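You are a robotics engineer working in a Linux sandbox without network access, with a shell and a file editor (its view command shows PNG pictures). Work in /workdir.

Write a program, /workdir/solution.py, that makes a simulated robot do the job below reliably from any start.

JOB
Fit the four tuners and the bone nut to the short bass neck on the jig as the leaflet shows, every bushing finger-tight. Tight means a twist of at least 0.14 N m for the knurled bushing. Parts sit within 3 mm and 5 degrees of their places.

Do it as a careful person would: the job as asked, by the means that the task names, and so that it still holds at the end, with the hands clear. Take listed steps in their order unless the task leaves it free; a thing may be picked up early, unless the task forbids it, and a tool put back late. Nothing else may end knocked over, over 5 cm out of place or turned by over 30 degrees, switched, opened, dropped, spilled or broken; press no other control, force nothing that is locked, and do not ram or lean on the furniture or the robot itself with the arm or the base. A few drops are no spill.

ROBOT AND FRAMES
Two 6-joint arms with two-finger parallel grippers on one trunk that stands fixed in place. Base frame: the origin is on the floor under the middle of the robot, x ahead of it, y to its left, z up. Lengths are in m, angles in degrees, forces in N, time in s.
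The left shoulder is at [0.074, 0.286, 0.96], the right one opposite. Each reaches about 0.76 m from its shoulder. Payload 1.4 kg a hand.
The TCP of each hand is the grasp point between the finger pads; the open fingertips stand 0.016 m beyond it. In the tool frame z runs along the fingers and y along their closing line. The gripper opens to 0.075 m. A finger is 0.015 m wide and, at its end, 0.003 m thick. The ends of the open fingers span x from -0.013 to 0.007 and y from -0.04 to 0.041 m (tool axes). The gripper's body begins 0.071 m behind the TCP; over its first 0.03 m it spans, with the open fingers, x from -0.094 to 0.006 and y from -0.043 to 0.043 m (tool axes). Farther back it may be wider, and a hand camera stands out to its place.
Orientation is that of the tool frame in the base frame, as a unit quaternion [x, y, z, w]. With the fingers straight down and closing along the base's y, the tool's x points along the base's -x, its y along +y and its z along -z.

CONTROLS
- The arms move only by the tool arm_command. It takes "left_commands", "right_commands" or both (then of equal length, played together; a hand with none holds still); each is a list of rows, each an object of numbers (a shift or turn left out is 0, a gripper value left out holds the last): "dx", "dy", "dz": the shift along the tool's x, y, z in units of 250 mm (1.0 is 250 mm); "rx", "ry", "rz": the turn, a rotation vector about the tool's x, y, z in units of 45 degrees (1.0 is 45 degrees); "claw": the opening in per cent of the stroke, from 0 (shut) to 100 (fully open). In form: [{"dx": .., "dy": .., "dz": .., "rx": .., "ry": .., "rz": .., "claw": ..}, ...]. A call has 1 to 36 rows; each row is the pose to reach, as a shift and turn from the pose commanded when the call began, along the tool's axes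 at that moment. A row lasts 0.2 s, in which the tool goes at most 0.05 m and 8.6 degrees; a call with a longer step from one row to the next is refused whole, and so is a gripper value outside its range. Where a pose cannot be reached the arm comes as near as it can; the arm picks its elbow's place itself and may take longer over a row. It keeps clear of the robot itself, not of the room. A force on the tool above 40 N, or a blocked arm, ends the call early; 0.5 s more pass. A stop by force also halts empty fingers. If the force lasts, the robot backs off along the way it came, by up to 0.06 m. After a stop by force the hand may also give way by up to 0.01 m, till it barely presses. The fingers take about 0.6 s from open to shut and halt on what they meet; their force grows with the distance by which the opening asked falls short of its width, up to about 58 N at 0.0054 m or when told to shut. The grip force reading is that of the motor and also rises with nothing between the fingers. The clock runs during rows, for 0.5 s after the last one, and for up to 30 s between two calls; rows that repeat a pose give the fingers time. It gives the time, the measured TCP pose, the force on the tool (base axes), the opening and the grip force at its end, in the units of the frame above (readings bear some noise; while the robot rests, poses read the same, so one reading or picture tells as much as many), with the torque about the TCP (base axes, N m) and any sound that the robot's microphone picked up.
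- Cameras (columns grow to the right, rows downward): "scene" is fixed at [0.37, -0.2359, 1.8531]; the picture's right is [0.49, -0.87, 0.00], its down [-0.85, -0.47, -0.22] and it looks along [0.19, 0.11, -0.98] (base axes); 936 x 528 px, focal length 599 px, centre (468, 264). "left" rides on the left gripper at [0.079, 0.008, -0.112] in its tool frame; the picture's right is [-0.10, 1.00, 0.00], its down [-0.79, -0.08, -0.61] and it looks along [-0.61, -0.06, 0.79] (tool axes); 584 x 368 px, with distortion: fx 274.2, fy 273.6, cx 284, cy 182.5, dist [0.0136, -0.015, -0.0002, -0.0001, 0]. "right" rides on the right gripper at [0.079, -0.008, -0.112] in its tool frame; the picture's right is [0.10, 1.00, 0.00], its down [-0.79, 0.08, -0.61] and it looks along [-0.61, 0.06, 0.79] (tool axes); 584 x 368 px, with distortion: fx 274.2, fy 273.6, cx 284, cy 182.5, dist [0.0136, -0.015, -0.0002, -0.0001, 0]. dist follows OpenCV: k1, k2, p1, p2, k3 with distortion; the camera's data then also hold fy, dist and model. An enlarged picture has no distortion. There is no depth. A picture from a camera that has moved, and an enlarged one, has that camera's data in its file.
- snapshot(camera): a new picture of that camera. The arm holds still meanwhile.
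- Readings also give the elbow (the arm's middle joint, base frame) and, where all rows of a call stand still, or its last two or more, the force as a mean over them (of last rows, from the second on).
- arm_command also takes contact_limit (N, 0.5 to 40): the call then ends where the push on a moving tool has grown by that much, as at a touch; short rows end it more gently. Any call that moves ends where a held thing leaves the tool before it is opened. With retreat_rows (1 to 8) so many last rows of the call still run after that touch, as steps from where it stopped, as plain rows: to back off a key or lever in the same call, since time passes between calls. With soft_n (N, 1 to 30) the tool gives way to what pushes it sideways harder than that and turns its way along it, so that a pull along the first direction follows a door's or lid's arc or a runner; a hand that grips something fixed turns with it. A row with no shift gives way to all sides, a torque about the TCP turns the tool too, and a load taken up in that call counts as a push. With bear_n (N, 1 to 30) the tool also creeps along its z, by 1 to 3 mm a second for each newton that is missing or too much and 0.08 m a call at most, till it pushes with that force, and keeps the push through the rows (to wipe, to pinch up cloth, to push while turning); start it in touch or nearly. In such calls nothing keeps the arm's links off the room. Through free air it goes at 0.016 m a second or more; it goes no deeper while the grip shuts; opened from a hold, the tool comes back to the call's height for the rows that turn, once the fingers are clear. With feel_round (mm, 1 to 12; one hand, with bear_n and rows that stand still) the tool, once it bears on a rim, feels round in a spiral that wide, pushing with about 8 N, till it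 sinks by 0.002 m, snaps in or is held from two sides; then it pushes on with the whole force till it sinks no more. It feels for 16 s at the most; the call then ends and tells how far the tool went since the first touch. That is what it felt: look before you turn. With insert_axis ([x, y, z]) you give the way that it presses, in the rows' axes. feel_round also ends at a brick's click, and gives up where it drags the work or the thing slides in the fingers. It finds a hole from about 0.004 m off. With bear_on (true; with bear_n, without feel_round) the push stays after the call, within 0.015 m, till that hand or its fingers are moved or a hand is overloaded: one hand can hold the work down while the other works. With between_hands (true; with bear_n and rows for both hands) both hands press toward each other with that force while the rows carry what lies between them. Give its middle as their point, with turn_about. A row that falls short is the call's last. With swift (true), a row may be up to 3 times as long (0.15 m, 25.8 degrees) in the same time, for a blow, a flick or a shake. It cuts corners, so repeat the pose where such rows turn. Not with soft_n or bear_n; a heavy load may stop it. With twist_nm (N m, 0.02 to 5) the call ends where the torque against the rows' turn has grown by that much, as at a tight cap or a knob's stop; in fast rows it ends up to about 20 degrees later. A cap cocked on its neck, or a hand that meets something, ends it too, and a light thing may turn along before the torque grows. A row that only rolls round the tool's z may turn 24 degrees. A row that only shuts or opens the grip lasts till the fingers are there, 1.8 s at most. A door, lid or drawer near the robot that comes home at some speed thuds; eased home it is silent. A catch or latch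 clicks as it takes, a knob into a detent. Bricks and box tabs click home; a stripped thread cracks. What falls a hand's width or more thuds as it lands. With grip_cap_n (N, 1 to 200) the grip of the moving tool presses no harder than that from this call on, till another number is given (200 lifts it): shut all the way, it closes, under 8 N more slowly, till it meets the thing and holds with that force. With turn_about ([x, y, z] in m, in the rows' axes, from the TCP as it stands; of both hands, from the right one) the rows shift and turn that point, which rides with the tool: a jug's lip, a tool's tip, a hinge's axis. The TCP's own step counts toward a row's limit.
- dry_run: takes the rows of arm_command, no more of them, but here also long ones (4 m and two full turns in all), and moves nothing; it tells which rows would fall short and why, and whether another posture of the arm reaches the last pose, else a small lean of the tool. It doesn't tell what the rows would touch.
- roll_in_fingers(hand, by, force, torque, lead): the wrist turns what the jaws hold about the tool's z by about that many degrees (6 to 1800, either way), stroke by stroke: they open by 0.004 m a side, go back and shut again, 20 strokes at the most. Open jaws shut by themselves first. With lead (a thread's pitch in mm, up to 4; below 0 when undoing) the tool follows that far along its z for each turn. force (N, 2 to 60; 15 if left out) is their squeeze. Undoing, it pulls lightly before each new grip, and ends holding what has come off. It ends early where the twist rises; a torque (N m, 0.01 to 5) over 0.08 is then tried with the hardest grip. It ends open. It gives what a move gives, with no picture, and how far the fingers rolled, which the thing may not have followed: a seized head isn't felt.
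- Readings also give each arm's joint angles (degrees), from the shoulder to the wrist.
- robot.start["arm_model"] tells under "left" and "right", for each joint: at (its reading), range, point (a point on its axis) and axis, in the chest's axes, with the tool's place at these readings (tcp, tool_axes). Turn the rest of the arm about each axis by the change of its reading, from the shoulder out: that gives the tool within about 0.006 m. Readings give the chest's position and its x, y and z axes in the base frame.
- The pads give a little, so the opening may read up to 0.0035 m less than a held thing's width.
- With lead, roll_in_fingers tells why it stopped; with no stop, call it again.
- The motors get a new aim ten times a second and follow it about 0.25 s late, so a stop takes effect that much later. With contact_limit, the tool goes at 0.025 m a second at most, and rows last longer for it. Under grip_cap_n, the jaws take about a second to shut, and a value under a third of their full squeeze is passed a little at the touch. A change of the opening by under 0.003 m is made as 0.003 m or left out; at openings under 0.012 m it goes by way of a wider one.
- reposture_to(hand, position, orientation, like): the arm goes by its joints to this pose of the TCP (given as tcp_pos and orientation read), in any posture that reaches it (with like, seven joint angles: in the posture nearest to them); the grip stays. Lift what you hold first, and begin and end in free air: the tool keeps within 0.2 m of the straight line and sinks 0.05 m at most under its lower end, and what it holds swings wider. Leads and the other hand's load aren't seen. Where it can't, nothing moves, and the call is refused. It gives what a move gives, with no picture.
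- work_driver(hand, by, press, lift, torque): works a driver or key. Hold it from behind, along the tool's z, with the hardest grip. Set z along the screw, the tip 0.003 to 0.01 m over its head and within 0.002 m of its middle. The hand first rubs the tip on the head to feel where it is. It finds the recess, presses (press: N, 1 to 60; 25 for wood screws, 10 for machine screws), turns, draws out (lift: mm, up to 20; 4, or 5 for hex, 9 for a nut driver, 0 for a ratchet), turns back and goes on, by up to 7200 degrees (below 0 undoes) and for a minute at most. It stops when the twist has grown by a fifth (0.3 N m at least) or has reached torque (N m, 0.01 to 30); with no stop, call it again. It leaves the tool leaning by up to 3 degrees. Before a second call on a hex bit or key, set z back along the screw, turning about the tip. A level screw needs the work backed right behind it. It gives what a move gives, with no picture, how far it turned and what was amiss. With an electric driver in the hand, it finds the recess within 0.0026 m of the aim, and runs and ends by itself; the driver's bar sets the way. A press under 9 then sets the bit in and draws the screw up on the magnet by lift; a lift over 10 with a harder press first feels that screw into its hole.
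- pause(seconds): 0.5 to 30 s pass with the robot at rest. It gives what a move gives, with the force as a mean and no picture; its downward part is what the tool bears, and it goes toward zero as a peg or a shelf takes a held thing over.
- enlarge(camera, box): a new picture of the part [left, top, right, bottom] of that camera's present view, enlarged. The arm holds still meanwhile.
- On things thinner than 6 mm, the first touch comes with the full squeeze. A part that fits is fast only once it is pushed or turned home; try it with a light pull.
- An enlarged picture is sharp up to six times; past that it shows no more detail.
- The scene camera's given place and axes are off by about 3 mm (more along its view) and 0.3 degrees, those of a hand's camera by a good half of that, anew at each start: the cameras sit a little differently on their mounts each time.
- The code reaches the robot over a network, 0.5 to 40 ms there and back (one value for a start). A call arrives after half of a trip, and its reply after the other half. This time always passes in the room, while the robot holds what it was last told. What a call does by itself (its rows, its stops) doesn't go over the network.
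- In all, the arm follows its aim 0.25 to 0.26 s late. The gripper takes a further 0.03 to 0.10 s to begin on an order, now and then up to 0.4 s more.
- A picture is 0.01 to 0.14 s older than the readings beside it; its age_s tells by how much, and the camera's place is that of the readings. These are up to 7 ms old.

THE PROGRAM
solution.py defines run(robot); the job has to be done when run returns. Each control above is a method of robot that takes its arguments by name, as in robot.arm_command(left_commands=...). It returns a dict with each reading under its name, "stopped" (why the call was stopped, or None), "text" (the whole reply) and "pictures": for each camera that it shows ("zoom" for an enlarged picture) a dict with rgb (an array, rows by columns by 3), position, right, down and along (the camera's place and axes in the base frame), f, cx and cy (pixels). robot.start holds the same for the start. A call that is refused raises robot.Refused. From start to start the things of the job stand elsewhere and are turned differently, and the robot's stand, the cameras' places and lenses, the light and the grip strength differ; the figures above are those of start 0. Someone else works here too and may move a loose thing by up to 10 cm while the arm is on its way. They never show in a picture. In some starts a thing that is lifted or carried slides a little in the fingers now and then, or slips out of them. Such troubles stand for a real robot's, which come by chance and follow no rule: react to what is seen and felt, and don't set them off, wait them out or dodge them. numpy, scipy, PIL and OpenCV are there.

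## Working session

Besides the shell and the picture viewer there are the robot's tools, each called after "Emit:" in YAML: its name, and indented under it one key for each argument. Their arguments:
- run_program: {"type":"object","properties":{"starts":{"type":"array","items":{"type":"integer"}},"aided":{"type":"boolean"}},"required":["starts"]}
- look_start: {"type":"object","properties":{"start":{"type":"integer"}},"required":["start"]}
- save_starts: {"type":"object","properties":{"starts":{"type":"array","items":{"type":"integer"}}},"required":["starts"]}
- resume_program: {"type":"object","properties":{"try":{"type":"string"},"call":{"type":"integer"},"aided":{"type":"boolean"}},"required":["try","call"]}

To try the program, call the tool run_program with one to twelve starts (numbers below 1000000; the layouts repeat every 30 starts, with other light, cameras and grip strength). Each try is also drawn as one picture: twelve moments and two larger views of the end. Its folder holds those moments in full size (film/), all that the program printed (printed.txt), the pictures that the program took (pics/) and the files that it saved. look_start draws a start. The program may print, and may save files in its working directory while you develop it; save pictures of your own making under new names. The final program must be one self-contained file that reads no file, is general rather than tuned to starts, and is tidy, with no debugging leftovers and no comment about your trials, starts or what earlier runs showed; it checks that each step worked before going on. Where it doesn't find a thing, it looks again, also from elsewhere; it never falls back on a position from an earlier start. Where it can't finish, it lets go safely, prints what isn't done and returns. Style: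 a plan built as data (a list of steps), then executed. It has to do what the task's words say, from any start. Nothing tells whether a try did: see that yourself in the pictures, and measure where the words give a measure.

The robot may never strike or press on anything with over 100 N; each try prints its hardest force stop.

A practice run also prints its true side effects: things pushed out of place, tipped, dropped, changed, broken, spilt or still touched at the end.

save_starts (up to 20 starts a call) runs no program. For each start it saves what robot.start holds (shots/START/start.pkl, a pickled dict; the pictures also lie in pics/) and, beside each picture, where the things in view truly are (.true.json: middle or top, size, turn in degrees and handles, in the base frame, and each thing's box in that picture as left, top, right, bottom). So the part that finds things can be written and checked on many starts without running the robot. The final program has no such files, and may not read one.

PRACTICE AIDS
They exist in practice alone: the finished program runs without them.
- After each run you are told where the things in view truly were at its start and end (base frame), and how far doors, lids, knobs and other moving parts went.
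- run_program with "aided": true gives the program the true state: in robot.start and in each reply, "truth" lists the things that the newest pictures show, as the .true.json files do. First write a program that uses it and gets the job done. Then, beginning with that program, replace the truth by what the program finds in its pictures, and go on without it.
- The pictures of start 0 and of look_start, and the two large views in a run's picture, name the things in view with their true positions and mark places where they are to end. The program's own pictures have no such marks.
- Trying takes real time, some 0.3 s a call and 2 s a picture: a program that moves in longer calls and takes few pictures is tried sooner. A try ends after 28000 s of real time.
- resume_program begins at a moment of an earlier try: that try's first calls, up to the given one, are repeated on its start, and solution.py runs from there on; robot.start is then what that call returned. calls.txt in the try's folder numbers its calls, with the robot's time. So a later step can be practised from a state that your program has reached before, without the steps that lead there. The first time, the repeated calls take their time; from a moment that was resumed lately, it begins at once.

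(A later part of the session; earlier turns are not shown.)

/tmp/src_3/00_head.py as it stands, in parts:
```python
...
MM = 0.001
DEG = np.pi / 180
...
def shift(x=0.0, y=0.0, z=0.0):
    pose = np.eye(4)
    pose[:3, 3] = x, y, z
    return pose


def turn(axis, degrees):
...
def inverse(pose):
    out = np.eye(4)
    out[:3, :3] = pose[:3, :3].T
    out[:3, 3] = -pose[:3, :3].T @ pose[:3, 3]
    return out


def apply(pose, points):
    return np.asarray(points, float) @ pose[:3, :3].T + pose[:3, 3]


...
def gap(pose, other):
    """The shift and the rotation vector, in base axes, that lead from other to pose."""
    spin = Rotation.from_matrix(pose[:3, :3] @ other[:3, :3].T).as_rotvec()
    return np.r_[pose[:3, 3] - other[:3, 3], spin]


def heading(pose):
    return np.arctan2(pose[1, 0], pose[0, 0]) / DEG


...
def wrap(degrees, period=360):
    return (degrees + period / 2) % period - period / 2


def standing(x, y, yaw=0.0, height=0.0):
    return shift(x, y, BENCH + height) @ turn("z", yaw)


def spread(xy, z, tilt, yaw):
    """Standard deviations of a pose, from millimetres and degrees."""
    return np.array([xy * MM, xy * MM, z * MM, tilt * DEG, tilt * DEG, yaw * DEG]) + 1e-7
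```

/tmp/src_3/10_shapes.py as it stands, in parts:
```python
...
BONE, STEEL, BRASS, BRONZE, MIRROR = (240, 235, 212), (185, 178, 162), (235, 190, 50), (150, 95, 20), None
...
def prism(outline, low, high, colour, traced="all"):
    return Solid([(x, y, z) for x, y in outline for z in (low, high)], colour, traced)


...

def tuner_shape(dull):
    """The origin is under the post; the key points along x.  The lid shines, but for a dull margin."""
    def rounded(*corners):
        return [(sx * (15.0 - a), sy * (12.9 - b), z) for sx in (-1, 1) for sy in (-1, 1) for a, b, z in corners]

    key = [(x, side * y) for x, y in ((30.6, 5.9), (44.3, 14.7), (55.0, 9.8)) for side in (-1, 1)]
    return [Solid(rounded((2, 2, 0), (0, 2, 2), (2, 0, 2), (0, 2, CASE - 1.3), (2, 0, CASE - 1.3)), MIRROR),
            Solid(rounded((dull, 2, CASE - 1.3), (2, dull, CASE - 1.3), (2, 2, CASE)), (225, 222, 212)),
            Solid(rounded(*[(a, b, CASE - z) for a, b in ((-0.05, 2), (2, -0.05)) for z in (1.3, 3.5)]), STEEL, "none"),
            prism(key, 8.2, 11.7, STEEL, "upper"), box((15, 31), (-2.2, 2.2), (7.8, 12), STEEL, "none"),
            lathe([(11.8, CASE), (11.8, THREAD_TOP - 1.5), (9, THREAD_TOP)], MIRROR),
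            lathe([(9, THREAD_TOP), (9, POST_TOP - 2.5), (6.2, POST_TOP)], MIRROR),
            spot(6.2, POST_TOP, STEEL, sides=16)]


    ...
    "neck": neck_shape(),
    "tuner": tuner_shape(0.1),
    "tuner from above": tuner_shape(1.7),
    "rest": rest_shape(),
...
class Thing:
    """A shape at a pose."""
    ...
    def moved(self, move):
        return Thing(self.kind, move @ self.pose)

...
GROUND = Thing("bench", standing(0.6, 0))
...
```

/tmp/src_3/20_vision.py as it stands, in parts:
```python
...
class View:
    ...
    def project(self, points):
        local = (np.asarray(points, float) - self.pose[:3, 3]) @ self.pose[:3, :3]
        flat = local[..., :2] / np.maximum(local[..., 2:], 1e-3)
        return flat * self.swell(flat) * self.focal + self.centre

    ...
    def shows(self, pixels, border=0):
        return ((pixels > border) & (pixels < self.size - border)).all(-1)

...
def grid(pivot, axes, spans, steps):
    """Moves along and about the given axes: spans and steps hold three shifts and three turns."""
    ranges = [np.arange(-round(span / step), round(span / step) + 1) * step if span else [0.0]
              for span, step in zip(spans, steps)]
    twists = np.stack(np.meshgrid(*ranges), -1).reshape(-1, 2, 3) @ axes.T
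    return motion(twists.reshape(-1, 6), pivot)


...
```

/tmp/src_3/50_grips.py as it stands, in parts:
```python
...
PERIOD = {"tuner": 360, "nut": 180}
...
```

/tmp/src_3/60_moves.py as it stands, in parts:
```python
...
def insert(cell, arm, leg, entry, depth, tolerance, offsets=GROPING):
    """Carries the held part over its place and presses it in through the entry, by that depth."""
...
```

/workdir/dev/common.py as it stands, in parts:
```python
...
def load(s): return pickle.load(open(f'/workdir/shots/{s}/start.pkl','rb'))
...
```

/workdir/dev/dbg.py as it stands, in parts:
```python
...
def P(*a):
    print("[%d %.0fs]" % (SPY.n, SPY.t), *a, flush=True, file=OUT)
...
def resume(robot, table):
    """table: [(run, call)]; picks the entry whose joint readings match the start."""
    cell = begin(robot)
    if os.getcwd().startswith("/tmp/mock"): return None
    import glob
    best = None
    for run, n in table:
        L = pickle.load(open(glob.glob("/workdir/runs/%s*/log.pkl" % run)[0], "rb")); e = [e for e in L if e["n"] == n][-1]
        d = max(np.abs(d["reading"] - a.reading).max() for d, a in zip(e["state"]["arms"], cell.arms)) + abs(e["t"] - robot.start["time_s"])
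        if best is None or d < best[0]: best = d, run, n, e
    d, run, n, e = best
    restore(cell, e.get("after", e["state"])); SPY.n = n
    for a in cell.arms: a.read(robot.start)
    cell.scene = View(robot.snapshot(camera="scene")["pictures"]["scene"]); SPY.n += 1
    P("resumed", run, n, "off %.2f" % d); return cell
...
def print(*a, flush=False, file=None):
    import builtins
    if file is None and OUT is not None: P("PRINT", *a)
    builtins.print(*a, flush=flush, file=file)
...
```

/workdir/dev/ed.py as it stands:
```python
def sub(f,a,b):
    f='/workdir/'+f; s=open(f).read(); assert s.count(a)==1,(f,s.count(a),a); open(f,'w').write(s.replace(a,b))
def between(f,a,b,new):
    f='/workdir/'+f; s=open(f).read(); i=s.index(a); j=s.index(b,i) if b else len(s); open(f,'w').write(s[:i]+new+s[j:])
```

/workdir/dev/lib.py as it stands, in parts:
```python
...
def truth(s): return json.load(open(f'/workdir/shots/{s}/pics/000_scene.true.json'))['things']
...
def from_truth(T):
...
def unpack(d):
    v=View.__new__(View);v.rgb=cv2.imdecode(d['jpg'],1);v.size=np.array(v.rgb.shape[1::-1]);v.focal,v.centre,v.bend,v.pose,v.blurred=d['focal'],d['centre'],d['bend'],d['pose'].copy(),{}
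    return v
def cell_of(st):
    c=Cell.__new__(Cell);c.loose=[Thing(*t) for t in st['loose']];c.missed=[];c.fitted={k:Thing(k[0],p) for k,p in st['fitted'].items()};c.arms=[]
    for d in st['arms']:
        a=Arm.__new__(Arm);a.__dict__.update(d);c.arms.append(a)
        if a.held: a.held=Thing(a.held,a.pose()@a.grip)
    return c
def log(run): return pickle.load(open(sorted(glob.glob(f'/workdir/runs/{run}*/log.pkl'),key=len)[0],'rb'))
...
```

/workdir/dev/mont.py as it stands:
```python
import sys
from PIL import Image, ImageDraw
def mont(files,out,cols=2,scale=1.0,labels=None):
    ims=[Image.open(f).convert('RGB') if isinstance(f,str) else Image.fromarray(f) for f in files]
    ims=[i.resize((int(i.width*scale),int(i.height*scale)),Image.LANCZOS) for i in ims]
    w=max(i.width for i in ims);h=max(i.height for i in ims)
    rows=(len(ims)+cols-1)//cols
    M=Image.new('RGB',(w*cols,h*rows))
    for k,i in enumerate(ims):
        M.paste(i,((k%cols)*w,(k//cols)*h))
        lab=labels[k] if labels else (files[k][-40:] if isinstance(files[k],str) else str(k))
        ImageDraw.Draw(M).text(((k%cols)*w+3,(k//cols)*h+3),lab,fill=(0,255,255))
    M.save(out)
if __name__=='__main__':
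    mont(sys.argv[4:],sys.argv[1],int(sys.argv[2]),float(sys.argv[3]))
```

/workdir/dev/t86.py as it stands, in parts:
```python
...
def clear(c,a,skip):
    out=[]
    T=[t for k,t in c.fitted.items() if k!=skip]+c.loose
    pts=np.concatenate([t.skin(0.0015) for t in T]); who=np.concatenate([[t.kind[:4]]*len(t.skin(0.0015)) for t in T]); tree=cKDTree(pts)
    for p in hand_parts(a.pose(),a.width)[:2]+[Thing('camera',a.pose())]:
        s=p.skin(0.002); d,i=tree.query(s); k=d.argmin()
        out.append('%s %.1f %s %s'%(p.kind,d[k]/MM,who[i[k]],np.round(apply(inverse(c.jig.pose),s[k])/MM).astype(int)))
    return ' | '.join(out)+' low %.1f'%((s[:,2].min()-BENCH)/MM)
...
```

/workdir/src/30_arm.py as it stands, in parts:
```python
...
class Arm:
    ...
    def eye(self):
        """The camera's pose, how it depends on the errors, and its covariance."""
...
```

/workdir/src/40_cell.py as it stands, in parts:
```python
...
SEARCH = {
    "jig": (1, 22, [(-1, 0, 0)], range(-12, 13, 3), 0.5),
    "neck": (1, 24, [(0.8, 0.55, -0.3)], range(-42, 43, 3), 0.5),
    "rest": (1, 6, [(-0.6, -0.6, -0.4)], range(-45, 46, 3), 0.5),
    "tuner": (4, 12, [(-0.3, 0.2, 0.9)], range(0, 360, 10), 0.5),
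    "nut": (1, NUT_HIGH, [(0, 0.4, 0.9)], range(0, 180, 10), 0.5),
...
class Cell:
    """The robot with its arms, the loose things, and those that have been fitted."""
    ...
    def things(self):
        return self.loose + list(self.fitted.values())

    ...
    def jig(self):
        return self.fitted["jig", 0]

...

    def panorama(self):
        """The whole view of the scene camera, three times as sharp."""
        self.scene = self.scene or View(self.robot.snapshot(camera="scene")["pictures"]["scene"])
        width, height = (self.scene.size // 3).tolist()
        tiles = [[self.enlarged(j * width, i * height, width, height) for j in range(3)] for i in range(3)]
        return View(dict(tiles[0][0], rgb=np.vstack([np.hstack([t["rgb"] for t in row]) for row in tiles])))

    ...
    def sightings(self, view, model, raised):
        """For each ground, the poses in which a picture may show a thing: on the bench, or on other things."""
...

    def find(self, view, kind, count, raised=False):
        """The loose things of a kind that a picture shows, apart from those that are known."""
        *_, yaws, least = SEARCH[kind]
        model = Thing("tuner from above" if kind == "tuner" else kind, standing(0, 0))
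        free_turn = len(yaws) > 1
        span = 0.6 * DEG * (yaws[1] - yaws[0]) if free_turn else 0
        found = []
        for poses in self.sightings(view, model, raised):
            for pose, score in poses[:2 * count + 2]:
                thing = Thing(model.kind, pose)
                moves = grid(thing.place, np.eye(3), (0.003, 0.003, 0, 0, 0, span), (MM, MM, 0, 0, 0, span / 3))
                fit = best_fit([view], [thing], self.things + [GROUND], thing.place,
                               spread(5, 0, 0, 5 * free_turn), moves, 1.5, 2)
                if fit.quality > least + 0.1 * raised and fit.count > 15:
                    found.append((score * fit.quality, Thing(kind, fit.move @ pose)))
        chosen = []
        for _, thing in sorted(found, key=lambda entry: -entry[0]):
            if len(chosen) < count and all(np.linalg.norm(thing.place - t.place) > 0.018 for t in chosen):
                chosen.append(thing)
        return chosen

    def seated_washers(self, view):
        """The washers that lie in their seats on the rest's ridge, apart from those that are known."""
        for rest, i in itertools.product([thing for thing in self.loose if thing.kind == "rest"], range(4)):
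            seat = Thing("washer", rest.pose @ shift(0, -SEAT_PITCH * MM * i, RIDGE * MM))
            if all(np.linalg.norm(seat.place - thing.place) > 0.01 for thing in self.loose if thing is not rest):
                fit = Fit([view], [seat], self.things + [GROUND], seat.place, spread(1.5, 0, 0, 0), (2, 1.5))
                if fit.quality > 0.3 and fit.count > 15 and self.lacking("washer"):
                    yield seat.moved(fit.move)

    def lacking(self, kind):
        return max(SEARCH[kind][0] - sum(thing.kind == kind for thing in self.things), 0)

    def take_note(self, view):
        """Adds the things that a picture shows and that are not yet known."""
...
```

```bash
cd /workdir; for d in runs/041_*; do echo == $d; grep -hE "SURVEY|NOTE|PRINT" $d/log.txt | cut -c1-330; tail -2 $d/printed.txt | cut -c1-200; done
```

```text
== runs/041_start135
[14 9s] SURVEY [('tuner', 4), ('bushing', 4), ('washer', 4), ('neck', 1), ('rest', 1), ('nut', 1)]
[22 31s] NOTE cpu 4.5 [('rest', array([-0. ,  0.7, -0. , -0.2])), ('tuner', array([-0.7, -0.5, -0. , -2.3])), ('washer', array([-0. ,  0.3, -0. , -0.2])), ('washer', array([-0.4,  0.6, -0. , -0.2]))]
[24 38s] NOTE cpu 1.5 [('washer', array([-0.3,  0.3, -0. , -0.2])), ('washer', array([-0.3,  0.5, -0. , -0.2]))]
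[26 43s] NOTE cpu 1.5 []
[28 47s] NOTE cpu 1.6 []
[30 51s] NOTE cpu 1.5 []
[32 56s] NOTE cpu 1.6 []
[41 78s] NOTE cpu 1.1 [('bushing', array([-1. ,  0.5,  0. , -0. ]))]
[43 81s] NOTE cpu 0.6 [('nut', array([0.4, 0.9, 0. , 1.5]))]
[43 81s] SURVEY [('tuner', 4), ('bushing', 4), ('washer', 4), ('neck', 1), ('rest', 1), ('nut', 1)]
== runs/041_start32
[14 10s] SURVEY [('tuner', 4), ('bushing', 4), ('washer', 4), ('neck', 1), ('rest', 1), ('nut', 1)]
[22 31s] NOTE cpu 4.1 [('rest', array([-0.2, -3.4,  0. , -0.1])), ('tuner', array([-0.8, -1. ,  0. ,  0.5])), ('nut', array([-251.2,   69. ,   -0. ,   -0.2])), ('washer', array([-0.2, -2.3,  0. , -0.1])), ('washer', array([-0.3, -2.5,  0. , -0.1])), ('washer', array([-0.2, -2.7,  0. , -0.1]))]
[24 38s] NOTE cpu 1.1 [('washer', array([ 145.2, -235.8,  -15. ,   -0. ]))]
[26 42s] NOTE cpu 0.9 []
[28 46s] NOTE cpu 1.1 []
[30 49s] NOTE cpu 0.9 []
[32 53s] NOTE cpu 1.0 []
[41 74s] NOTE cpu 0.9 []
[43 78s] NOTE cpu 0.9 []
[45 82s] NOTE cpu 0.9 []
[47 85s] NOTE cpu 0.7 []
[49 89s] NOTE cpu 0.7 []
[51 92s] NOTE cpu 0.7 []
[51 92s] SURVEY [('tuner', 4), ('washer', 4), ('bushing', 3), ('neck', 1), ('rest', 1), ('nut', 1)]
== runs/041_start44
[14 10s] SURVEY [('tuner', 4), ('bushing', 4), ('washer', 4), ('neck', 1), ('rest', 1), ('nut', 1)]
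[22 32s] NOTE cpu 3.8 [('rest', array([-0.5, -0.4, -0. , -0.1])), ('tuner', array([-0.2, -0.5,  0. ,  0.1])), ('nut', array([-22.3,   9.9,   0. ,  60.9])), ('bushing', array([-1.1,  1.4,  0. ,  0. ])), ('washer', array([-0.6,  0.7, -0. , -0.1])), ('washer', array([-0.4, -0.3, -0. , -0.1]))]
[24 38s] NOTE cpu 0.0 [('washer', array([-0.1, -0.3, -0. , -0.1])), ('washer', array([-0.2,  0.1, -0. , -0.1]))]
[24 38s] SURVEY [('tuner', 4), ('bushing', 4), ('washer', 4), ('neck', 1), ('rest', 1), ('nut', 1)]
== runs/041_start46
[14 9s] SURVEY [('tuner', 4), ('bushing', 4), ('washer', 4), ('neck', 1), ('rest', 1), ('nut', 1)]
[22 30s] NOTE cpu 3.9 [('rest', array([ 0. ,  0.1, -0. , -0. ])), ('tuner', array([-0.1, -0.5, -0. ,  0. ])), ('nut', array([-90.8, 187.6,  -0. ,  81.7])), ('washer', array([ 0.1, -0.2,  0. , -0. ])), ('washer', array([ 0. , -0.2,  0. , -0. ])), ('washer', array([ 0.,  0.,  0., -0.])), ('washer', array([ 0., -0.,  0., -0.]))]
[24 36s] NOTE cpu 0.8 []
[26 40s] NOTE cpu 1.2 []
[28 44s] NOTE cpu 0.8 []
[30 47s] NOTE cpu 0.8 []
[32 51s] NOTE cpu 0.8 []
[41 72s] NOTE cpu 0.5 [('bushing', array([-0.7,  0.9, -0. , -0. ]))]
[43 75s] NOTE cpu 0.0 []
[43 75s] SURVEY [('tuner', 4), ('bushing', 4), ('washer', 4), ('neck', 1), ('rest', 1), ('nut', 1)]
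== runs/041_start74
[43 75s] SURVEY [('tuner', 4), ('bushing', 4), ('washer', 4), ('neck', 1), ('rest', 1), ('nut', 1)]
[46 87s] NOTE cpu 4.8 [('nut', array([120.9, -69. ,  -0. ,  90.4])), ('bushing', array([-0.8,  4.1, -0. , -0. ])), ('washer', array([  8.8, -18.5, -15. ,  -2.4]))]
[48 94s] NOTE cpu 3.7 [('rest', array([-0.1,  0.1, -0. ,  0. ])), ('washer', array([ 0.2,  0.5, -0. ,  0. ])), ('washer', array([ 0.2,  0.8, -0. ,  0. ])), ('washer', array([ 0.5,  0.4, -0. ,  0. ]))]
[50 101s] NOTE cpu 2.4 []
[52 106s] NOTE cpu 2.1 []
[54 110s] NOTE cpu 0.9 [('tuner', array([-0.1, -0.1,  0. ,  0.5]))]
[56 114s] NOTE cpu 0.0 []
[56 114s] SURVEY [('tuner', 4), ('bushing', 4), ('washer', 4), ('neck', 1), ('nut', 1), ('rest', 1)]
== runs/041_start75
[14 9s] SURVEY [('tuner', 4), ('bushing', 4), ('washer', 4), ('neck', 1), ('rest', 1), ('nut', 1)]
[22 31s] NOTE cpu 4.0 [('rest', array([-0.6,  0.2, -0. ,  0.1])), ('tuner', array([-0.2, -0.7, -0. , -2.9])), ('nut', array([-46.4,  86.2,  -0. ,  51.3])), ('bushing', array([ 0.5,  0.1, -0. , -0. ])), ('washer', array([-0.7, -0.1, -0. ,  0.1])), ('washer', array([-0.4,  0.2, -0. ,  0.1]))]
[24 38s] NOTE cpu 0.0 [('washer', array([-0.7, -0.1, -0. ,  0.1])), ('washer', array([-0.7,  0. , -0. ,  0.1]))]
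[24 38s] SURVEY [('tuner', 4), ('bushing', 4), ('washer', 4), ('neck', 1), ('rest', 1), ('nut', 1)]
== runs/041_start76
[51 95s] SURVEY [('tuner', 4), ('washer', 4), ('bushing', 2), ('neck', 1), ('rest', 1), ('nut', 1)]
[54 106s] NOTE cpu 5.6 [('rest', array([-1. , -2.7,  0. , -0.3])), ('nut', array([-90.5, 185.2,   0. ,  81.4])), ('washer', array([-0.2, 94.2, -0. , -0.3])), ('washer', array([-0.7, 46.3, -0. , -0.3])), ('washer', array([-1.2, -1.6, -0. , -0.3])), ('washer', array([-1.3, -2. , -0. , -0.3]))]
[56 114s] NOTE cpu 3.2 []
[58 120s] NOTE cpu 2.9 [('tuner', array([-0.2,  0.6,  0. ,  0. ]))]
[60 126s] NOTE cpu 1.4 []
[62 130s] NOTE cpu 1.2 []
[64 134s] NOTE cpu 1.2 []
[67 145s] NOTE cpu 1.1 [('bushing', array([ 0.3,  1. , -0. ,  0. ])), ('bushing', array([151.4,  38.2,   0. ,  -0. ]))]
[69 149s] NOTE cpu 0.5 [('bushing', array([115.9,  83.6,  -0. ,   0. ]))]
[69 149s] SURVEY [('tuner', 4), ('bushing', 4), ('washer', 4), ('neck', 1), ('rest', 1), ('nut', 1)]
== runs/041_start97
[14 10s] SURVEY [('tuner', 4), ('bushing', 4), ('washer', 4), ('neck', 1), ('rest', 1), ('nut', 1)]
[22 31s] NOTE cpu 3.2 [('rest', array([ 0.3,  2.8,  0. , -0. ])), ('tuner', array([   0.2,    1.4,   -0. , -174.9])), ('nut', array([-120.2,  -77.4,   -0. ,   20.7])), ('bushing', array([0.5, 2.1, 0. , 0. ])), ('washer', array([ 0.,  2., -0., -0.])), ('washer', array([-0.1,  2.1, -0. , -0. ])), ('washer', array([-0.1,  2.3, -0. 
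[24 37s] NOTE cpu 0.0 []
[24 37s] SURVEY [('tuner', 4), ('bushing', 4), ('washer', 4), ('neck', 1), ('rest', 1), ('nut', 1)]
```

```bash
cd /workdir/dev; cat > t93.py <<'E'
from lib import *
import sys
_bf=best_fit
Q={}
def best_fit(views,things,*a,**k):
    f=_bf(views,things,*a,**k); Q[tuple(np.round((f.move@things[0].pose)[:3,3],5))]=(round(f.quality,2),f.count); return f
import lib; lib.best_fit=best_fit
for d in sorted(glob.glob('/workdir/runs/%s*/log.pkl'%sys.argv[1]))[int(sys.argv[2])::2]:
    s=int(d.split('start')[1].split('/')[0])
    L=pickle.load(open(d,'rb')); e=[x for x in L if x['tag']=='panorama'][0]
    T=from_truth(truth(s%30))
    v=unpack(e['view']); c=cell_of(e['state']); c.take_note(v)
    print('==',s,{k:c.lacking(k) for k in SEARCH if c.lacking(k)})
    for t in c.loose:
        o=min([o for o in T if o.kind==t.kind],key=lambda o:np.linalg.norm(o.place-t.place))
        g=gap(t.pose,o.pose); print('  %-8s'%t.kind,np.round(np.r_[g[:3]/MM,wrap(g[5]/DEG,PERIOD.get(t.kind,360 if t.kind in('neck','rest') else 1e-3))],1),Q.get(tuple(np.round(t.place,5))),end='' if c.loose.index(t)%3<2 else '\n')
    print(flush=True)
E
(python t93.py 041 0 > /tmp/a0 & python t93.py 041 1 > /tmp/a1; wait); cat /tmp/a0 /tmp/a1
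```

```text
== 135 {}
  neck     [-5.6  0.7  0.   0.5] (np.float64(0.84), 673)  rest     [-2.9  1.1  0.   0.2] (np.float64(0.93), 300)  tuner    [-2.9  1.8  0.  -0.4] (np.float64(0.79), 139)
  tuner    [-3.2  2.5 -0.  -0.6] (np.float64(0.74), 133)  tuner    [-3.1  2.7 -0.  -3.7] (np.float64(0.65), 125)  tuner    [  -4.4    2.6    0.  -179.6] (np.float64(0.64), 120)
  nut      [-2.7  1.3 -0.   0.5] (np.float64(0.71), 54)  bushing  [-2.8 -0.   0.  -0. ] (np.float64(0.94), 82)  bushing  [-2.9 -0.1  0.   0. ] (np.float64(0.93), 86)
  bushing  [-1.9  0.9  0.  -0. ] (np.float64(0.95), 76)  bushing  [-2.3  0.1  0.  -0. ] (np.float64(0.94), 86)  washer   [-3.1  1.5  0.  -0. ] None
  washer   [-2.5  1.6  0.  -0. ] None  washer   [-3.1  0.7  0.  -0. ] None  washer   [-2.7  0.7  0.  -0. ] None

== 44 {'bushing': 3}
  neck     [ 6.6 -5.5  0.  -0.1] (np.float64(0.72), 935)  rest     [ 4.5 -4.4  0.   0.5] (np.float64(0.88), 318)  tuner    [ 3.4 -2.4 -0.   0.4] (np.float64(0.71), 294)
  tuner    [ 4.1 -2.8  0.   0.3] (np.float64(0.7), 257)  tuner    [ 3.9 -5.1  0.  -0.6] (np.float64(0.7), 229)  tuner    [ 3.6 -3.6 -0.   0.5] (np.float64(0.69), 254)
  nut      [ 5.7 -8.4 -0.   0.7] (np.float64(0.74), 70)  bushing  [ 5.5 -6.7  0.  -0. ] (np.float64(0.77), 68)  washer   [ 4.5 -4.8  0.  -0. ] None
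  washer   [ 4.5 -5.2  0.  -0. ] None  washer   [ 5.7 -5.4  0.  -0. ] None  washer   [ 5.6 -5.5  0.  -0. ] None

== 74 {'bushing': 2}
  neck     [  4.6 -13.2   0.   -0.2] (np.float64(0.79), 708)  rest     [  3.  -12.3   0.    0.4] (np.float64(0.88), 231)  tuner    [  2.9 -10.7  -0.    0.8] (np.float64(0.76), 219)
  tuner    [  3.3 -11.2  -0.    0.6] (np.float64(0.73), 204)  tuner    [  2.9 -11.9  -0.    0.7] (np.float64(0.66), 196)  tuner    [  2.9 -13.4   0.   -0.3] (np.float64(0.68), 176)
  nut      [  4.1 -17.1   0.    1.2] (np.float64(0.67), 52)  bushing  [  3.7 -16.6   0.    0. ] (np.float64(0.74), 55)  bushing  [  3.4 -14.8   0.   -0. ] (np.float64(0.65), 55)
  washer   [  2.9 -12.8   0.   -0. ] None  washer   [  2.9 -13.    0.   -0. ] None  washer   [  3.8 -12.5   0.   -0. ] None
  washer   [  3.9 -13.4   0.   -0. ] None
== 76 {'bushing': 2, 'washer': 1}
  neck     [-3.5  4.7 -0.   0.4] (np.float64(0.71), 857)  rest     [0.3 9.3 0.  0. ] (np.float64(0.82), 298)  tuner    [-0.   1.8 -0.  -0.6] (np.float64(0.68), 282)
  tuner    [ 0.6  2.9 -0.  -0.1] (np.float64(0.65), 263)  tuner    [-0.2  4.4 -0.   0. ] (np.float64(0.68), 219)  tuner    [ 0.5  3.5 -0.   1.2] (np.float64(0.62), 245)
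  nut      [-0.2 11.2 -0.   1.6] (np.float64(0.62), 58)  bushing  [-1.9 15.2  0.   0. ] (np.float64(0.71), 60)  bushing  [-2.  12.2  0.  -0. ] (np.float64(0.7), 64)
  washer   [ 0.4  8.3  0.  -0. ] None  washer   [ 0.1  8.7  0.  -0. ] None  washer   [ 146.6 -202.8  -15.     0. ] (np.float64(0.51), 39)

== 32 {}
  neck     [-0.5 -9.9 -0.  -0. ] (np.float64(0.74), 659)  rest     [ 0.4 -6.1 -0.  -0.4] (np.float64(0.92), 270)  tuner    [  0.5 -11.6  -0.   -4.6] (np.float64(0.64), 142)
  tuner    [ 0.  -8.8 -0.  -1.6] (np.float64(0.62), 146)  tuner    [  0.1 -12.4  -0.   88.8] (np.float64(0.54), 136)  tuner    [   0.6  -11.6    0.  -176.4] (np.float64(0.62), 122)
  nut      [-0.9 -5.9 -0.   0.2] (np.float64(0.59), 48)  bushing  [-0.7 -4.   0.  -0. ] (np.float64(0.91), 91)  bushing  [-0.7 -5.   0.   0. ] (np.float64(0.9), 81)
  bushing  [-1.6 -5.1  0.  -0. ] (np.float64(0.84), 88)  bushing  [-1.6 -5.3  0.   0. ] (np.float64(0.83), 84)  washer   [ 0.4 -6.9 -0.   0. ] None
  washer   [ 0.3 -7.  -0.   0. ] None  washer   [ 0.3 -6.7 -0.   0. ] None  washer   [-0.7 -6.4 -0.   0. ] None

== 46 {}
  neck     [ 2.6 -0.2  0.   0.5] (np.float64(0.91), 779)  rest     [ 4.6 -0.1  0.   0.2] (np.float64(0.96), 285)  tuner    [ 4.   1.6 -0.  -0.1] (np.float64(0.78), 206)
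  tuner    [ 5.   0.8  0.  -0.2] (np.float64(0.76), 200)  tuner    [ 4.   0.5 -0.   0. ] (np.float64(0.83), 176)  tuner    [ 4.6  1.1 -0.   0.6] (np.float64(0.79), 196)
  nut      [ 6.1 -1.5 -0.   1.5] (np.float64(0.66), 50)  bushing  [ 4.6 -0.8  0.  -0. ] (np.float64(0.78), 57)  bushing  [ 5.7  0.   0.  -0. ] (np.float64(0.75), 55)
  bushing  [4.2 0.2 0.  0. ] (np.float64(0.74), 58)  bushing  [ 4.4 -0.2  0.  -0. ] (np.float64(0.73), 56)  washer   [ 4.5 -0.1  0.   0. ] None
  washer   [ 4.3 -0.1  0.   0. ] None  washer   [ 5.  -0.3  0.   0. ] None  washer   [ 4.8 -0.3  0.   0. ] None

== 75 {}
  neck     [-6.3  0.5 -0.   0.9] (np.float64(0.88), 1037)  rest     [-0.7  0.8  0.   0.5] (np.float64(0.87), 350)  tuner    [-3.9  0.3 -0.   1.1] (np.float64(0.73), 285)
  tuner    [-2.5  0.8  0.   0.4] (np.float64(0.64), 273)  tuner    [-2.3  0.5 -0.   1.2] (np.float64(0.61), 246)  tuner    [-0.6  0.5 -0.  -0.8] (np.float64(0.66), 229)
  nut      [1.3 0.7 0.  1.6] (np.float64(0.82), 57)  bushing  [1.2 2.1 0.  0. ] (np.float64(0.75), 70)  bushing  [1.1 0.4 0.  0. ] (np.float64(0.72), 71)
  bushing  [1.3 0.  0.  0. ] (np.float64(0.74), 71)  bushing  [ 1.5  1.2  0.  -0. ] (np.float64(0.74), 66)  washer   [-0.4  1.   0.   0. ] None
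  washer   [0.3 1.  0.  0. ] None  washer   [0.1 0.1 0.  0. ] None  washer   [0.7 0.1 0.  0. ] None

== 97 {}
  neck     [ 3.7  3.9  0.  -0. ] (np.float64(0.74), 796)  rest     [ 3.3 -0.1  0.   0.3] (np.float64(0.82), 343)  tuner    [ 3.6  1.9 -0.  -0.1] (np.float64(0.73), 173)
  tuner    [   1.7    4.9   -0.  -179.7] (np.float64(0.61), 141)  tuner    [  1.7   3.7   0.  176.1] (np.float64(0.59), 152)  tuner    [ 2.9  2.1 -0.   3.4] (np.float64(0.63), 163)
  nut      [ 4.   2.1 -0.   0.5] (np.float64(0.61), 51)  bushing  [ 5.1  0.2  0.  -0. ] (np.float64(0.94), 102)  bushing  [6.2 0.2 0.  0. ] (np.float64(0.93), 112)
  bushing  [ 5.8  0.3  0.  -0. ] (np.float64(0.93), 100)  bushing  [ 4.1 -0.1  0.   0. ] (np.float64(0.94), 83)  washer   [3.5 0.7 0.  0. ] None
  washer   [3.8 0.5 0.  0. ] None  washer   [4.  0.3 0.  0. ] None  washer   [4.3 0.2 0.  0. ] None
```

```bash
cd /workdir/dev; cat > t94.py <<'E'
from lib import *
ims=[];lab=[]
for s in (32,97,135,76):
    L=log('041_start%d'%s); e=[x for x in L if x['tag']=='panorama'][0]; v=unpack(e['view'])
    c=cell_of([x for x in L if x['tag']=='first'][0]['state'])
    T=[t for t in from_truth(truth(s%30)) if t.kind==('tuner' if s!=76 else 'bushing')]
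    for t in T:
        p=v.project(t.place+[0,0,0.015]).astype(int); crop=(p[0]-95,p[1]-70,p[0]+95,p[1]+70)
        ims.append(cv2.resize(v.rgb[crop[1]:crop[3],crop[0]:crop[2]],None,fx=2,fy=2,interpolation=cv2.INTER_CUBIC)); lab.append('%d h%.0f'%(s,heading(t.pose)))
mont(ims,'/tmp/m.png',4,1,lab)
E
python t94.py
```

```text
(no output)
```

View /tmp/m.png

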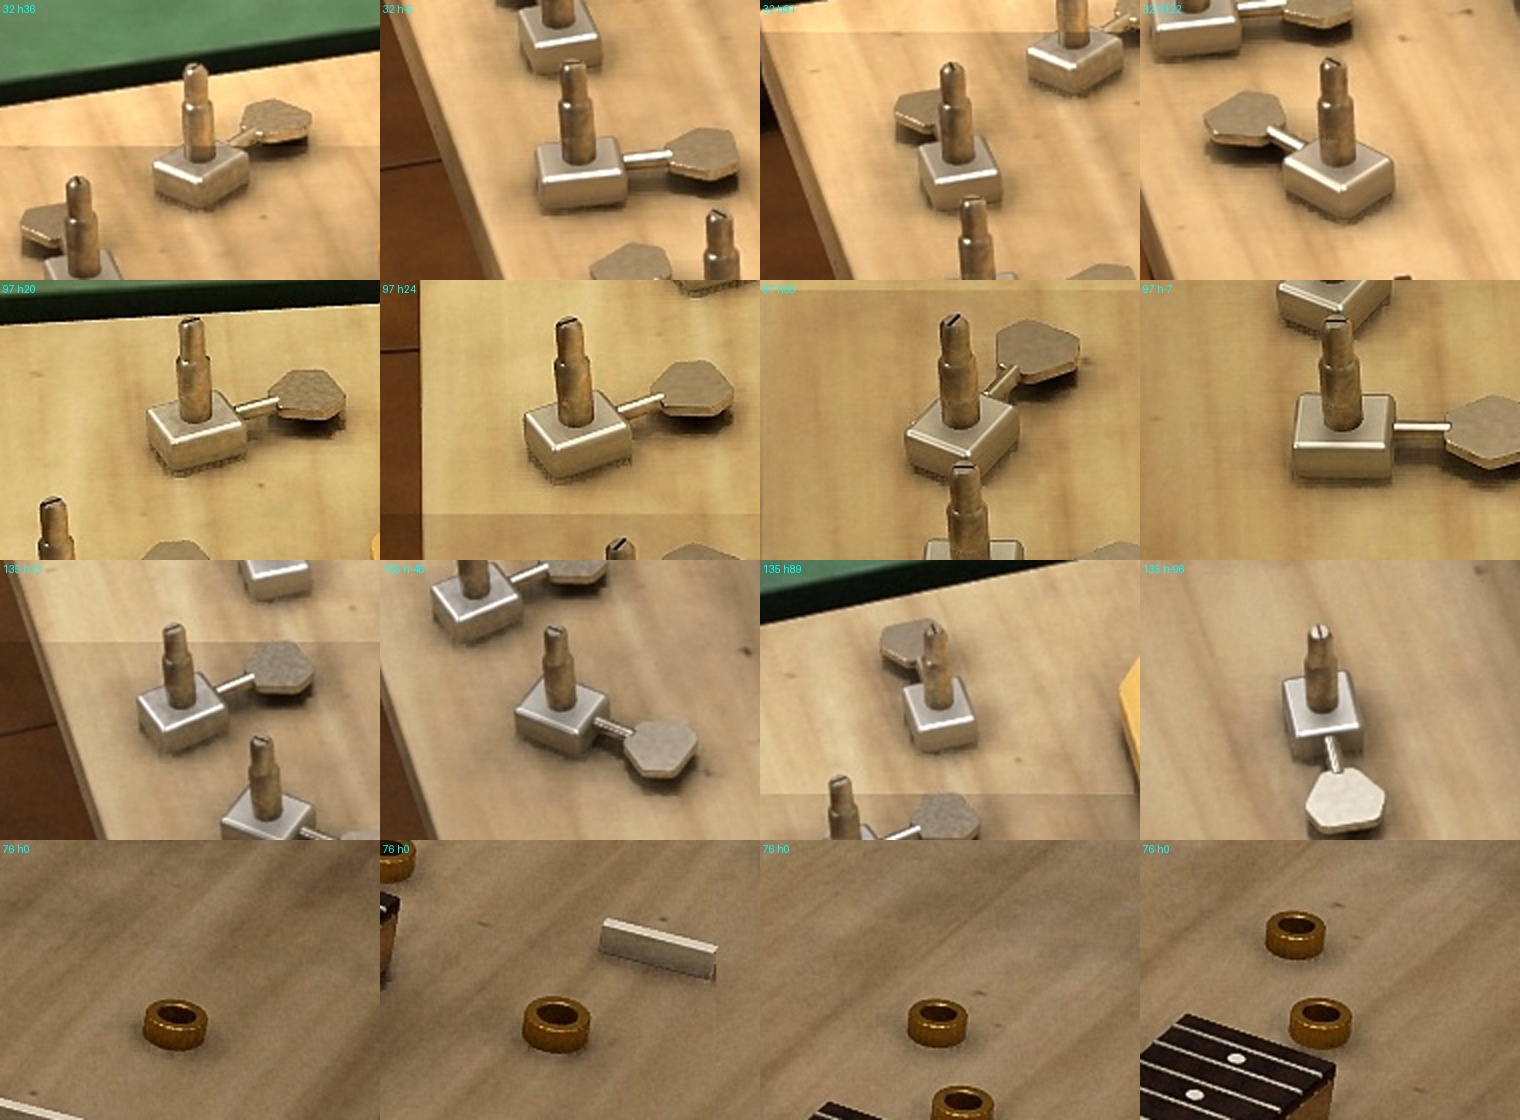

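```bash
cd /workdir/dev; cat > t95.py <<'E'
from lib import *
for s in (44,74,76):
    L=log('041_start%d'%s); e=[x for x in L if x['tag']=='panorama'][0]; v=unpack(e['view'])
    c=cell_of([x for x in L if x['tag']=='first'][0]['state']); c.loose=[t for t in c.loose if t.kind not in('bushing','washer')]
    T=from_truth(truth(s%30)); nut=[t for t in T if t.kind=='nut'][0]; off=[t for t in c.loose if t.kind=='nut'][0].place-nut.place
    model=Thing('bushing',standing(0,0))
    for t in T:
        if t.kind!='bushing': continue
        t=t.moved(shift(*off))
        f=best_fit([v],[t],c.things+[GROUND],t.place,spread(5,0,0,0),grid(t.place,np.eye(3),(0.008,0.008,0,0,0,0),(MM,)*6),1.5,2); t=t.moved(f.move)
        out=[]
        for poses in c.sightings(v,model,False):
            d=[np.linalg.norm(p[:3,3]-t.place) for p,_ in poses]; i=int(np.argmin(d)); out.append('#%d d%.0f s%.2f'%(i,d[i]/MM,poses[i][1]))
        print(s,'q %.2f n%d'%(f.quality,f.count),out)
E
python t95.py
```

```text
Traceback (most recent call last):
  File "/workdir/dev/t95.py", line 13, in <module>
    d=[np.linalg.norm(p[:3,3]-t.place) for p,_ in poses]; i=int(np.argmin(d)); out.append('#%d d%.0f s%.2f'%(i,d[i]/MM,poses[i][1]))
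                                                                ~~~~~~~~~^^^
ValueError: attempt to get argmin of an empty sequence
```

```bash
cd /workdir/dev; sed -i 's/            d=\[np/            if not poses: out.append("none"); continue\n            d=[np/' t95.py; python t95.py
```

```text
44 q 0.73 n61 ['none', '#0 d12 s0.71', '#26 d24 s0.27']
44 q 0.73 n67 ['none', '#1 d12 s0.69', '#26 d161 s0.27']
44 q 0.75 n69 ['none', '#2 d11 s0.69', '#13 d153 s0.29']
44 q 0.76 n68 ['none', '#3 d9 s0.67', '#19 d83 s0.28']
74 q 0.76 n51 ['none', '#1 d10 s0.73', '#3 d147 s0.34']
74 q 0.75 n53 ['none', '#3 d11 s0.69', '#3 d234 s0.34']
74 q 0.81 n55 ['none', '#0 d10 s0.73', '#21 d143 s0.28']
74 q 0.72 n55 ['none', '#2 d9 s0.70', '#21 d70 s0.28']
76 q 0.75 n60 ['none', '#1 d10 s0.71', '#0 d78 s0.37']
76 q 0.72 n64 ['none', '#2 d6 s0.71', '#3 d68 s0.35']
76 q 0.64 n55 ['none', '#0 d13 s0.72', '#13 d22 s0.29']
76 q 0.68 n52 ['none', '#3 d10 s0.70', '#13 d79 s0.29']
```

```bash
cd /workdir; python - <<'E'
import sys; sys.path.insert(0,'dev')
from ed import *
sub('src/10_shapes.py','''def tuner_shape(dull):
    """The origin is under the post; the key points along x.  The lid shines, but for a dull margin."""''','''def tuner_shape(dull, key_colour):
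    """The origin is under the post; the key points along x.  The lid shines, but for a dull margin."""''')
sub('src/10_shapes.py','prism(key, 8.2, 11.7, STEEL, "upper")','prism(key, 8.2, 11.7, key_colour, "upper")')
sub('src/10_shapes.py','''tuner_shape(0.1),
    "tuner from above": tuner_shape(1.7),''','''tuner_shape(0.1, STEEL),
    "tuner from above": tuner_shape(1.7, MIRROR),''')
between('src/40_cell.py','    def find(self, view, kind','    def seated_washers(','''    def examine(self, view, thing):
        """The best fit near a sighting; seen at a slant, that may be off by as much as the thing's side shows."""
        _, top, _, yaws, _ = SEARCH[thing.kind.split()[0]]
        ray, swing = thing.place - view.pose[:3, 3], 0.6 * DEG * (yaws[-1] - yaws[0]) / len(yaws)
        spans = (0.003 + top * MM * min(np.hypot(*ray[:2]) / -ray[2], 2), 0.003, 0, 0, 0, swing)
        moves = grid(thing.place, turn("z", np.arctan2(ray[1], ray[0]) / DEG)[:3, :3], spans, (MM,) * 5 + (swing / 3,))
        fit = best_fit([view], [thing], self.things + [GROUND], thing.place, spread(5, 0, 0, 5 * bool(swing)),
                       moves, 1.5, 2)
        return fit.quality * (fit.count > 15), fit.move @ thing.pose

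    def find(self, view, kind, count, raised=False):
        """The loose things of a kind that a picture shows, apart from those that are known.

        A tuner's case looks alike from four sides, so each of them is tried for its key.
        """
        shape, turns = ("tuner from above", (0, 90, 180, 270)) if kind == "tuner" else (kind, (0,))
        found = []
        for poses in self.sightings(view, Thing(shape, standing(0, 0)), raised):
            for pose, score in poses[:2 * count + 2]:
                quality, pose = max((self.examine(view, Thing(shape, pose @ turn("z", yaw))) for yaw in turns),
                                    key=lambda entry: entry[0])
                if quality > SEARCH[kind][-1] + 0.1 * raised:
                    found.append((score * quality, Thing(kind, pose)))
        chosen = []
        for _, thing in sorted(found, key=lambda entry: -entry[0]):
            if len(chosen) < count and all(np.linalg.norm(thing.place - t.place) > 0.018 for t in chosen):
                chosen.append(thing)
        return chosen

''')
E
cd dev; cat > t96.py <<'E'
from lib import *
import sys
# all candidates in panoramas: true / false with quality
_ex=Cell.examine; REC=[]
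def examine(self,view,thing):
    r=_ex(self,view,thing); REC.append((thing.kind.split()[0],*r)); return r
Cell.examine=examine
for d in sorted(glob.glob('/workdir/runs/%s*/log.pkl'%sys.argv[1]))[int(sys.argv[2])::2]:
    s=int(d.split('start')[1].split('/')[0])
    L=pickle.load(open(d,'rb')); P=[x for x in L if x['tag']=='panorama']
    if not P or P[0]['state']['fitted']: continue
    e=P[0]; T=from_truth(truth(s%30)); REC.clear(); t0=time.time()
    v=unpack(e['view']); c=cell_of(e['state']); c.take_note(v)
    out=[]; off=np.median([t.place-min([o for o in T if o.kind==t.kind],key=lambda o:np.linalg.norm(o.place-t.place)).place for t in c.loose],0)
    for t in c.loose:
        o=min([o for o in T if o.kind==t.kind],key=lambda o:np.linalg.norm(o.place-t.place))
        g=gap(t.pose,o.pose); yaw=wrap(g[5]/DEG,PERIOD.get(t.kind,360 if t.kind in('neck','rest') else 1e-3))
        if np.linalg.norm(g[:3]-off)>0.008 or abs(yaw)>4: out.append('BAD %s %s %.0f'%(t.kind,np.round((g[:3]-off)/MM),yaw))
    for k in ('tuner','nut','bushing'):
        good={};bad=[0]; rev=[0]
        for kind,q,p in REC:
            if kind!=k: continue
            o=min([o for o in T if o.kind==k],key=lambda o:np.linalg.norm(o.place+off-p[:3,3])); dd=np.linalg.norm(o.place+off-p[:3,3])
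            if dd<0.009 and (k=='bushing' or abs(wrap(heading(p)-heading(o.pose),PERIOD[k]))<10): good[id(o)]=max(good.get(id(o),0),q)
            elif dd>0.02: bad.append(q)
        if k=='tuner':
            for o in T:
                if o.kind==k: rev.append(max([q for kind,q,p in REC if kind==k and np.linalg.norm(o.place+off-p[:3,3])<0.02 and abs(wrap(heading(p)-heading(o.pose)))>10]+[0])-good.get(id(o),0))
        out.append('%s %.2f/%.2f'%(k,min(good.values()) if good else 0,max(bad))+(' margin %.2f'%-max(rev[1:]) if k=='tuner' else ''))
    print(d.split('/')[3],'%.0fs'%(time.time()-t0),{k:c.lacking(k) for k in SEARCH if c.lacking(k)},' | '.join(out),flush=True)
E
(python t96.py 041 0 > /tmp/a0 & python t96.py 041 1 > /tmp/a1; wait); cat /tmp/a0 /tmp/a1; (python t96.py '03[456]' 0 > /tmp/a0 & python t96.py '03[456]' 1 > /tmp/a1; wait); cat /tmp/a0 /tmp/a1
```

```text
041_start135 12s {} tuner 0.71/0.49 margin 0.03 | nut 0.71/0.43 | bushing 0.93/0.23
041_start44 14s {} tuner 0.68/0.23 margin 0.07 | nut 0.74/0.28 | bushing 0.68/0.30
041_start74 13s {} tuner 0.69/0.30 margin 0.06 | nut 0.67/0.00 | bushing 0.65/0.29
041_start76 16s {'washer': 2} tuner 0.62/0.37 margin 0.05 | nut 0.62/0.00 | bushing 0.62/0.30
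041_start32 12s {} tuner 0.70/0.30 margin 0.06 | nut 0.59/0.61 | bushing 0.83/0.40
041_start46 12s {} tuner 0.75/0.50 margin 0.09 | nut 0.66/0.00 | bushing 0.73/0.31
041_start75 14s {} tuner 0.61/0.28 margin 0.05 | nut 0.82/0.58 | bushing 0.72/0.15
041_start97 14s {} tuner 0.73/0.38 margin 0.10 | nut 0.61/0.48 | bushing 0.93/0.26
034_start1 11s {} tuner 0.81/0.40 margin 0.15 | nut 0.80/0.33 | bushing 0.95/0.23
034_start11 11s {} tuner 0.74/0.38 margin 0.14 | nut 0.87/0.35 | bushing 0.94/0.20
034_start4 11s {} tuner 0.79/0.39 margin 0.13 | nut 0.84/0.33 | bushing 0.95/0.30
034_start7 10s {} tuner 0.77/0.37 margin 0.14 | nut 0.74/0.00 | bushing 0.95/0.19
035_start15 10s {} tuner 0.75/0.34 margin 0.14 | nut 0.77/0.38 | bushing 0.94/0.31
035_start2 10s {} tuner 0.82/0.31 margin 0.15 | nut 0.64/0.22 | bushing 0.96/0.25
035_start5 11s {} tuner 0.75/0.34 margin 0.13 | nut 0.81/0.60 | bushing 0.98/0.28
036_start30 11s {} tuner 0.71/0.37 margin 0.11 | nut 0.80/0.35 | bushing 0.96/0.16
036_start34 10s {} tuner 0.74/0.42 margin 0.09 | nut 0.62/0.34 | bushing 0.95/0.18
036_start39 10s {} tuner 0.72/0.39 margin 0.11 | nut 0.68/0.33 | bushing 0.92/0.22
036_start41 11s {} tuner 0.66/0.32 margin 0.13 | nut 0.72/0.56 | bushing 0.95/0.27
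034_start10 11s {} tuner 0.78/0.37 margin 0.13 | nut 0.70/0.35 | bushing 0.98/0.18
034_start12 11s {} tuner 0.81/0.38 margin 0.13 | nut 0.76/0.48 | bushing 0.91/0.28
034_start5 11s {} tuner 0.75/0.34 margin 0.13 | nut 0.81/0.60 | bushing 0.98/0.28
034_start8 11s {} tuner 0.78/0.42 margin 0.10 | nut 0.80/0.34 | bushing 0.95/0.21
035_start16 10s {} tuner 0.77/0.42 margin 0.12 | nut 0.82/0.31 | bushing 0.97/0.23
035_start3 10s {} tuner 0.79/0.38 margin 0.16 | nut 0.82/0.00 | bushing 0.96/0.19
035_start9 11s {} tuner 0.78/0.31 margin 0.10 | nut 0.79/0.61 | bushing 0.94/0.21
036_start33 10s {} tuner 0.74/0.37 margin 0.13 | nut 0.83/0.00 | bushing 0.92/0.16
036_start35 12s {} tuner 0.66/0.32 margin 0.05 | nut 0.56/0.34 | bushing 0.60/0.24
036_start40 10s {} tuner 0.78/0.39 margin 0.14 | nut 0.83/0.60 | bushing 0.96/0.18
036_start46 13s {'rest': 1, 'nut': 1, 'bushing': 2, 'washer': 4} tuner 0.75/0.50 margin 0.09 | nut 0.00/0.30 | bushing 0.75/0.48
```

```bash
cd /workdir/dev; cat > t97.py <<'E'
from lib import *
import sys
kind=sys.argv[2]
R=[]
for d in sorted(glob.glob('/workdir/runs/041*/log.pkl'))[int(sys.argv[1])::2]:
    s=int(d.split('start')[1].split('/')[0])
    L=pickle.load(open(d,'rb')); first=cell_of([x for x in L if x['tag']=='first'][0]['state']); T=from_truth(truth(s%30))
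    off=[t for t in first.loose if t.kind=='rest'][0].place-[t for t in T if t.kind=='rest'][0].place
    good=[];bad=[]
    for e in [x for x in L if x['tag'] in('look','panorama')]:
        c=cell_of(e['state']); v=unpack(e['view'])
        for a in c.arms:
            if a.name==e['arm']: v.pose=a.pose()@a.mount
        c.loose=[t for t in first.loose if t.kind!=kind]; c.fitted=first.fitted
        for poses in c.sightings(v,Thing(kind,standing(0,0)),False):
            for pose,score in poses[:5]:
                q,p=c.examine(v,Thing(kind,pose)); dd=min(np.linalg.norm(o.place+off-p[:3,3]) for o in T if o.kind==kind)
                ent='%s%.2f/%.2f'%('P' if e['arm'] is None else '',score,q)
                if dd<0.01: good.append(ent)
                elif q>0.45: bad.append(ent+'(%d,%d)'%tuple(apply(inverse(c.jig.pose),p[:3,3])[:2]/MM))
    print(s,'good',*good,'\n   bad',*bad,flush=True)
E
(python t97.py 0 nut > /tmp/a0 & python t97.py 1 nut > /tmp/a1; wait); cat /tmp/a0 /tmp/a1;  (python t97.py 0 washer > /tmp/a0 & python t97.py 1 washer > /tmp/a1; wait); cat /tmp/a0 /tmp/a1 | grep bad
```

```text
135 good P0.99/0.71 0.59/0.47 0.74/0.64 0.81/0.73 
   bad 0.69/0.56(-310,-334) 0.63/0.50(73,173) 0.65/0.46(-314,-350) 0.60/0.47(-212,146) 0.63/0.63(-309,-370) 0.78/0.48(-326,-135) 0.60/0.63(-311,-52) 0.60/0.56(-310,-22)
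44 good P1.03/0.74 
   bad 0.60/0.51(-313,-433) 0.57/0.47(-315,-234) 0.49/0.48(-100,-561) 0.46/0.47(-85,-561)
74 good P1.04/0.67 0.94/0.71 
   bad 0.56/0.47(-81,-559) 0.73/0.52(-312,-420) 0.73/0.45(-312,-481) 0.72/0.50(-201,-301) 0.70/0.63(-311,-327) 0.70/0.48(-312,-396) 0.60/0.54(-155,-292) 0.61/0.49(-244,-122) 0.74/0.61(-169,-513) 0.59/0.46(-156,-302) 0.55/0.46(-313,-222) 0.48/0.48(-97,-559)
76 good P0.98/0.62 0.85/0.60 
   bad 0.69/0.63(-306,-401) 0.66/0.51(-307,-63) 0.64/0.47(-306,-47) 0.54/0.56(-54,161) 0.62/0.47(-160,-274) 0.75/0.50(-307,-642) 0.74/0.54(-307,-629) 0.74/0.49(-307,-657) 0.62/0.58(-308,-567) 0.62/0.65(-309,-544) 0.61/0.56(-308,-582) 0.78/0.63(-307,-409) 0.67/0.71(-307,-359) 0.68/0.48(-308,-49)
32 good P0.95/0.59 1.01/0.55 1.00/0.48 1.06/0.59 0.82/0.00 1.04/0.80 1.04/0.61 1.02/0.93 1.07/0.57 0.98/0.55 0.95/0.88 
   bad P0.44/0.60(-184,151) 0.67/0.53(-311,-343) 0.73/0.54(-309,-431) 0.73/0.57(-308,-422) 0.68/0.56(-251,-108) 0.69/0.46(-311,-633) 0.61/0.70(24,-881) 0.57/0.46(-309,-554)
46 good P0.78/0.66 
   bad 0.54/0.58(-310,-416) 0.42/0.52(-306,-373) 0.72/0.71(-317,-123) 0.57/0.45(-308,-26)
75 good P0.92/0.82 
   bad P0.53/0.58(81,-150) 0.66/0.59(65,168) 0.66/0.50(-309,-239) 0.60/0.52(-307,-334)
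97 good P1.02/0.61 0.76/0.62 0.98/0.68 
   bad 0.70/0.64(-312,-388) 0.69/0.59(-311,-407) 0.68/0.60(-311,-451)
   bad
   bad
   bad
   bad P0.64/0.49(-81,-648) P0.60/0.51(-114,-601) 0.49/0.62(-116,-597) 0.64/0.59(-83,-649) 0.54/0.50(-118,-601) 0.54/0.72(-116,-595) 0.62/0.58(-115,-602) 0.61/0.65(-79,-652) 0.52/0.59(-117,-601)
   bad P0.50/0.56(-264,82) 0.60/0.54(-167,129)
   bad
   bad
   bad
```

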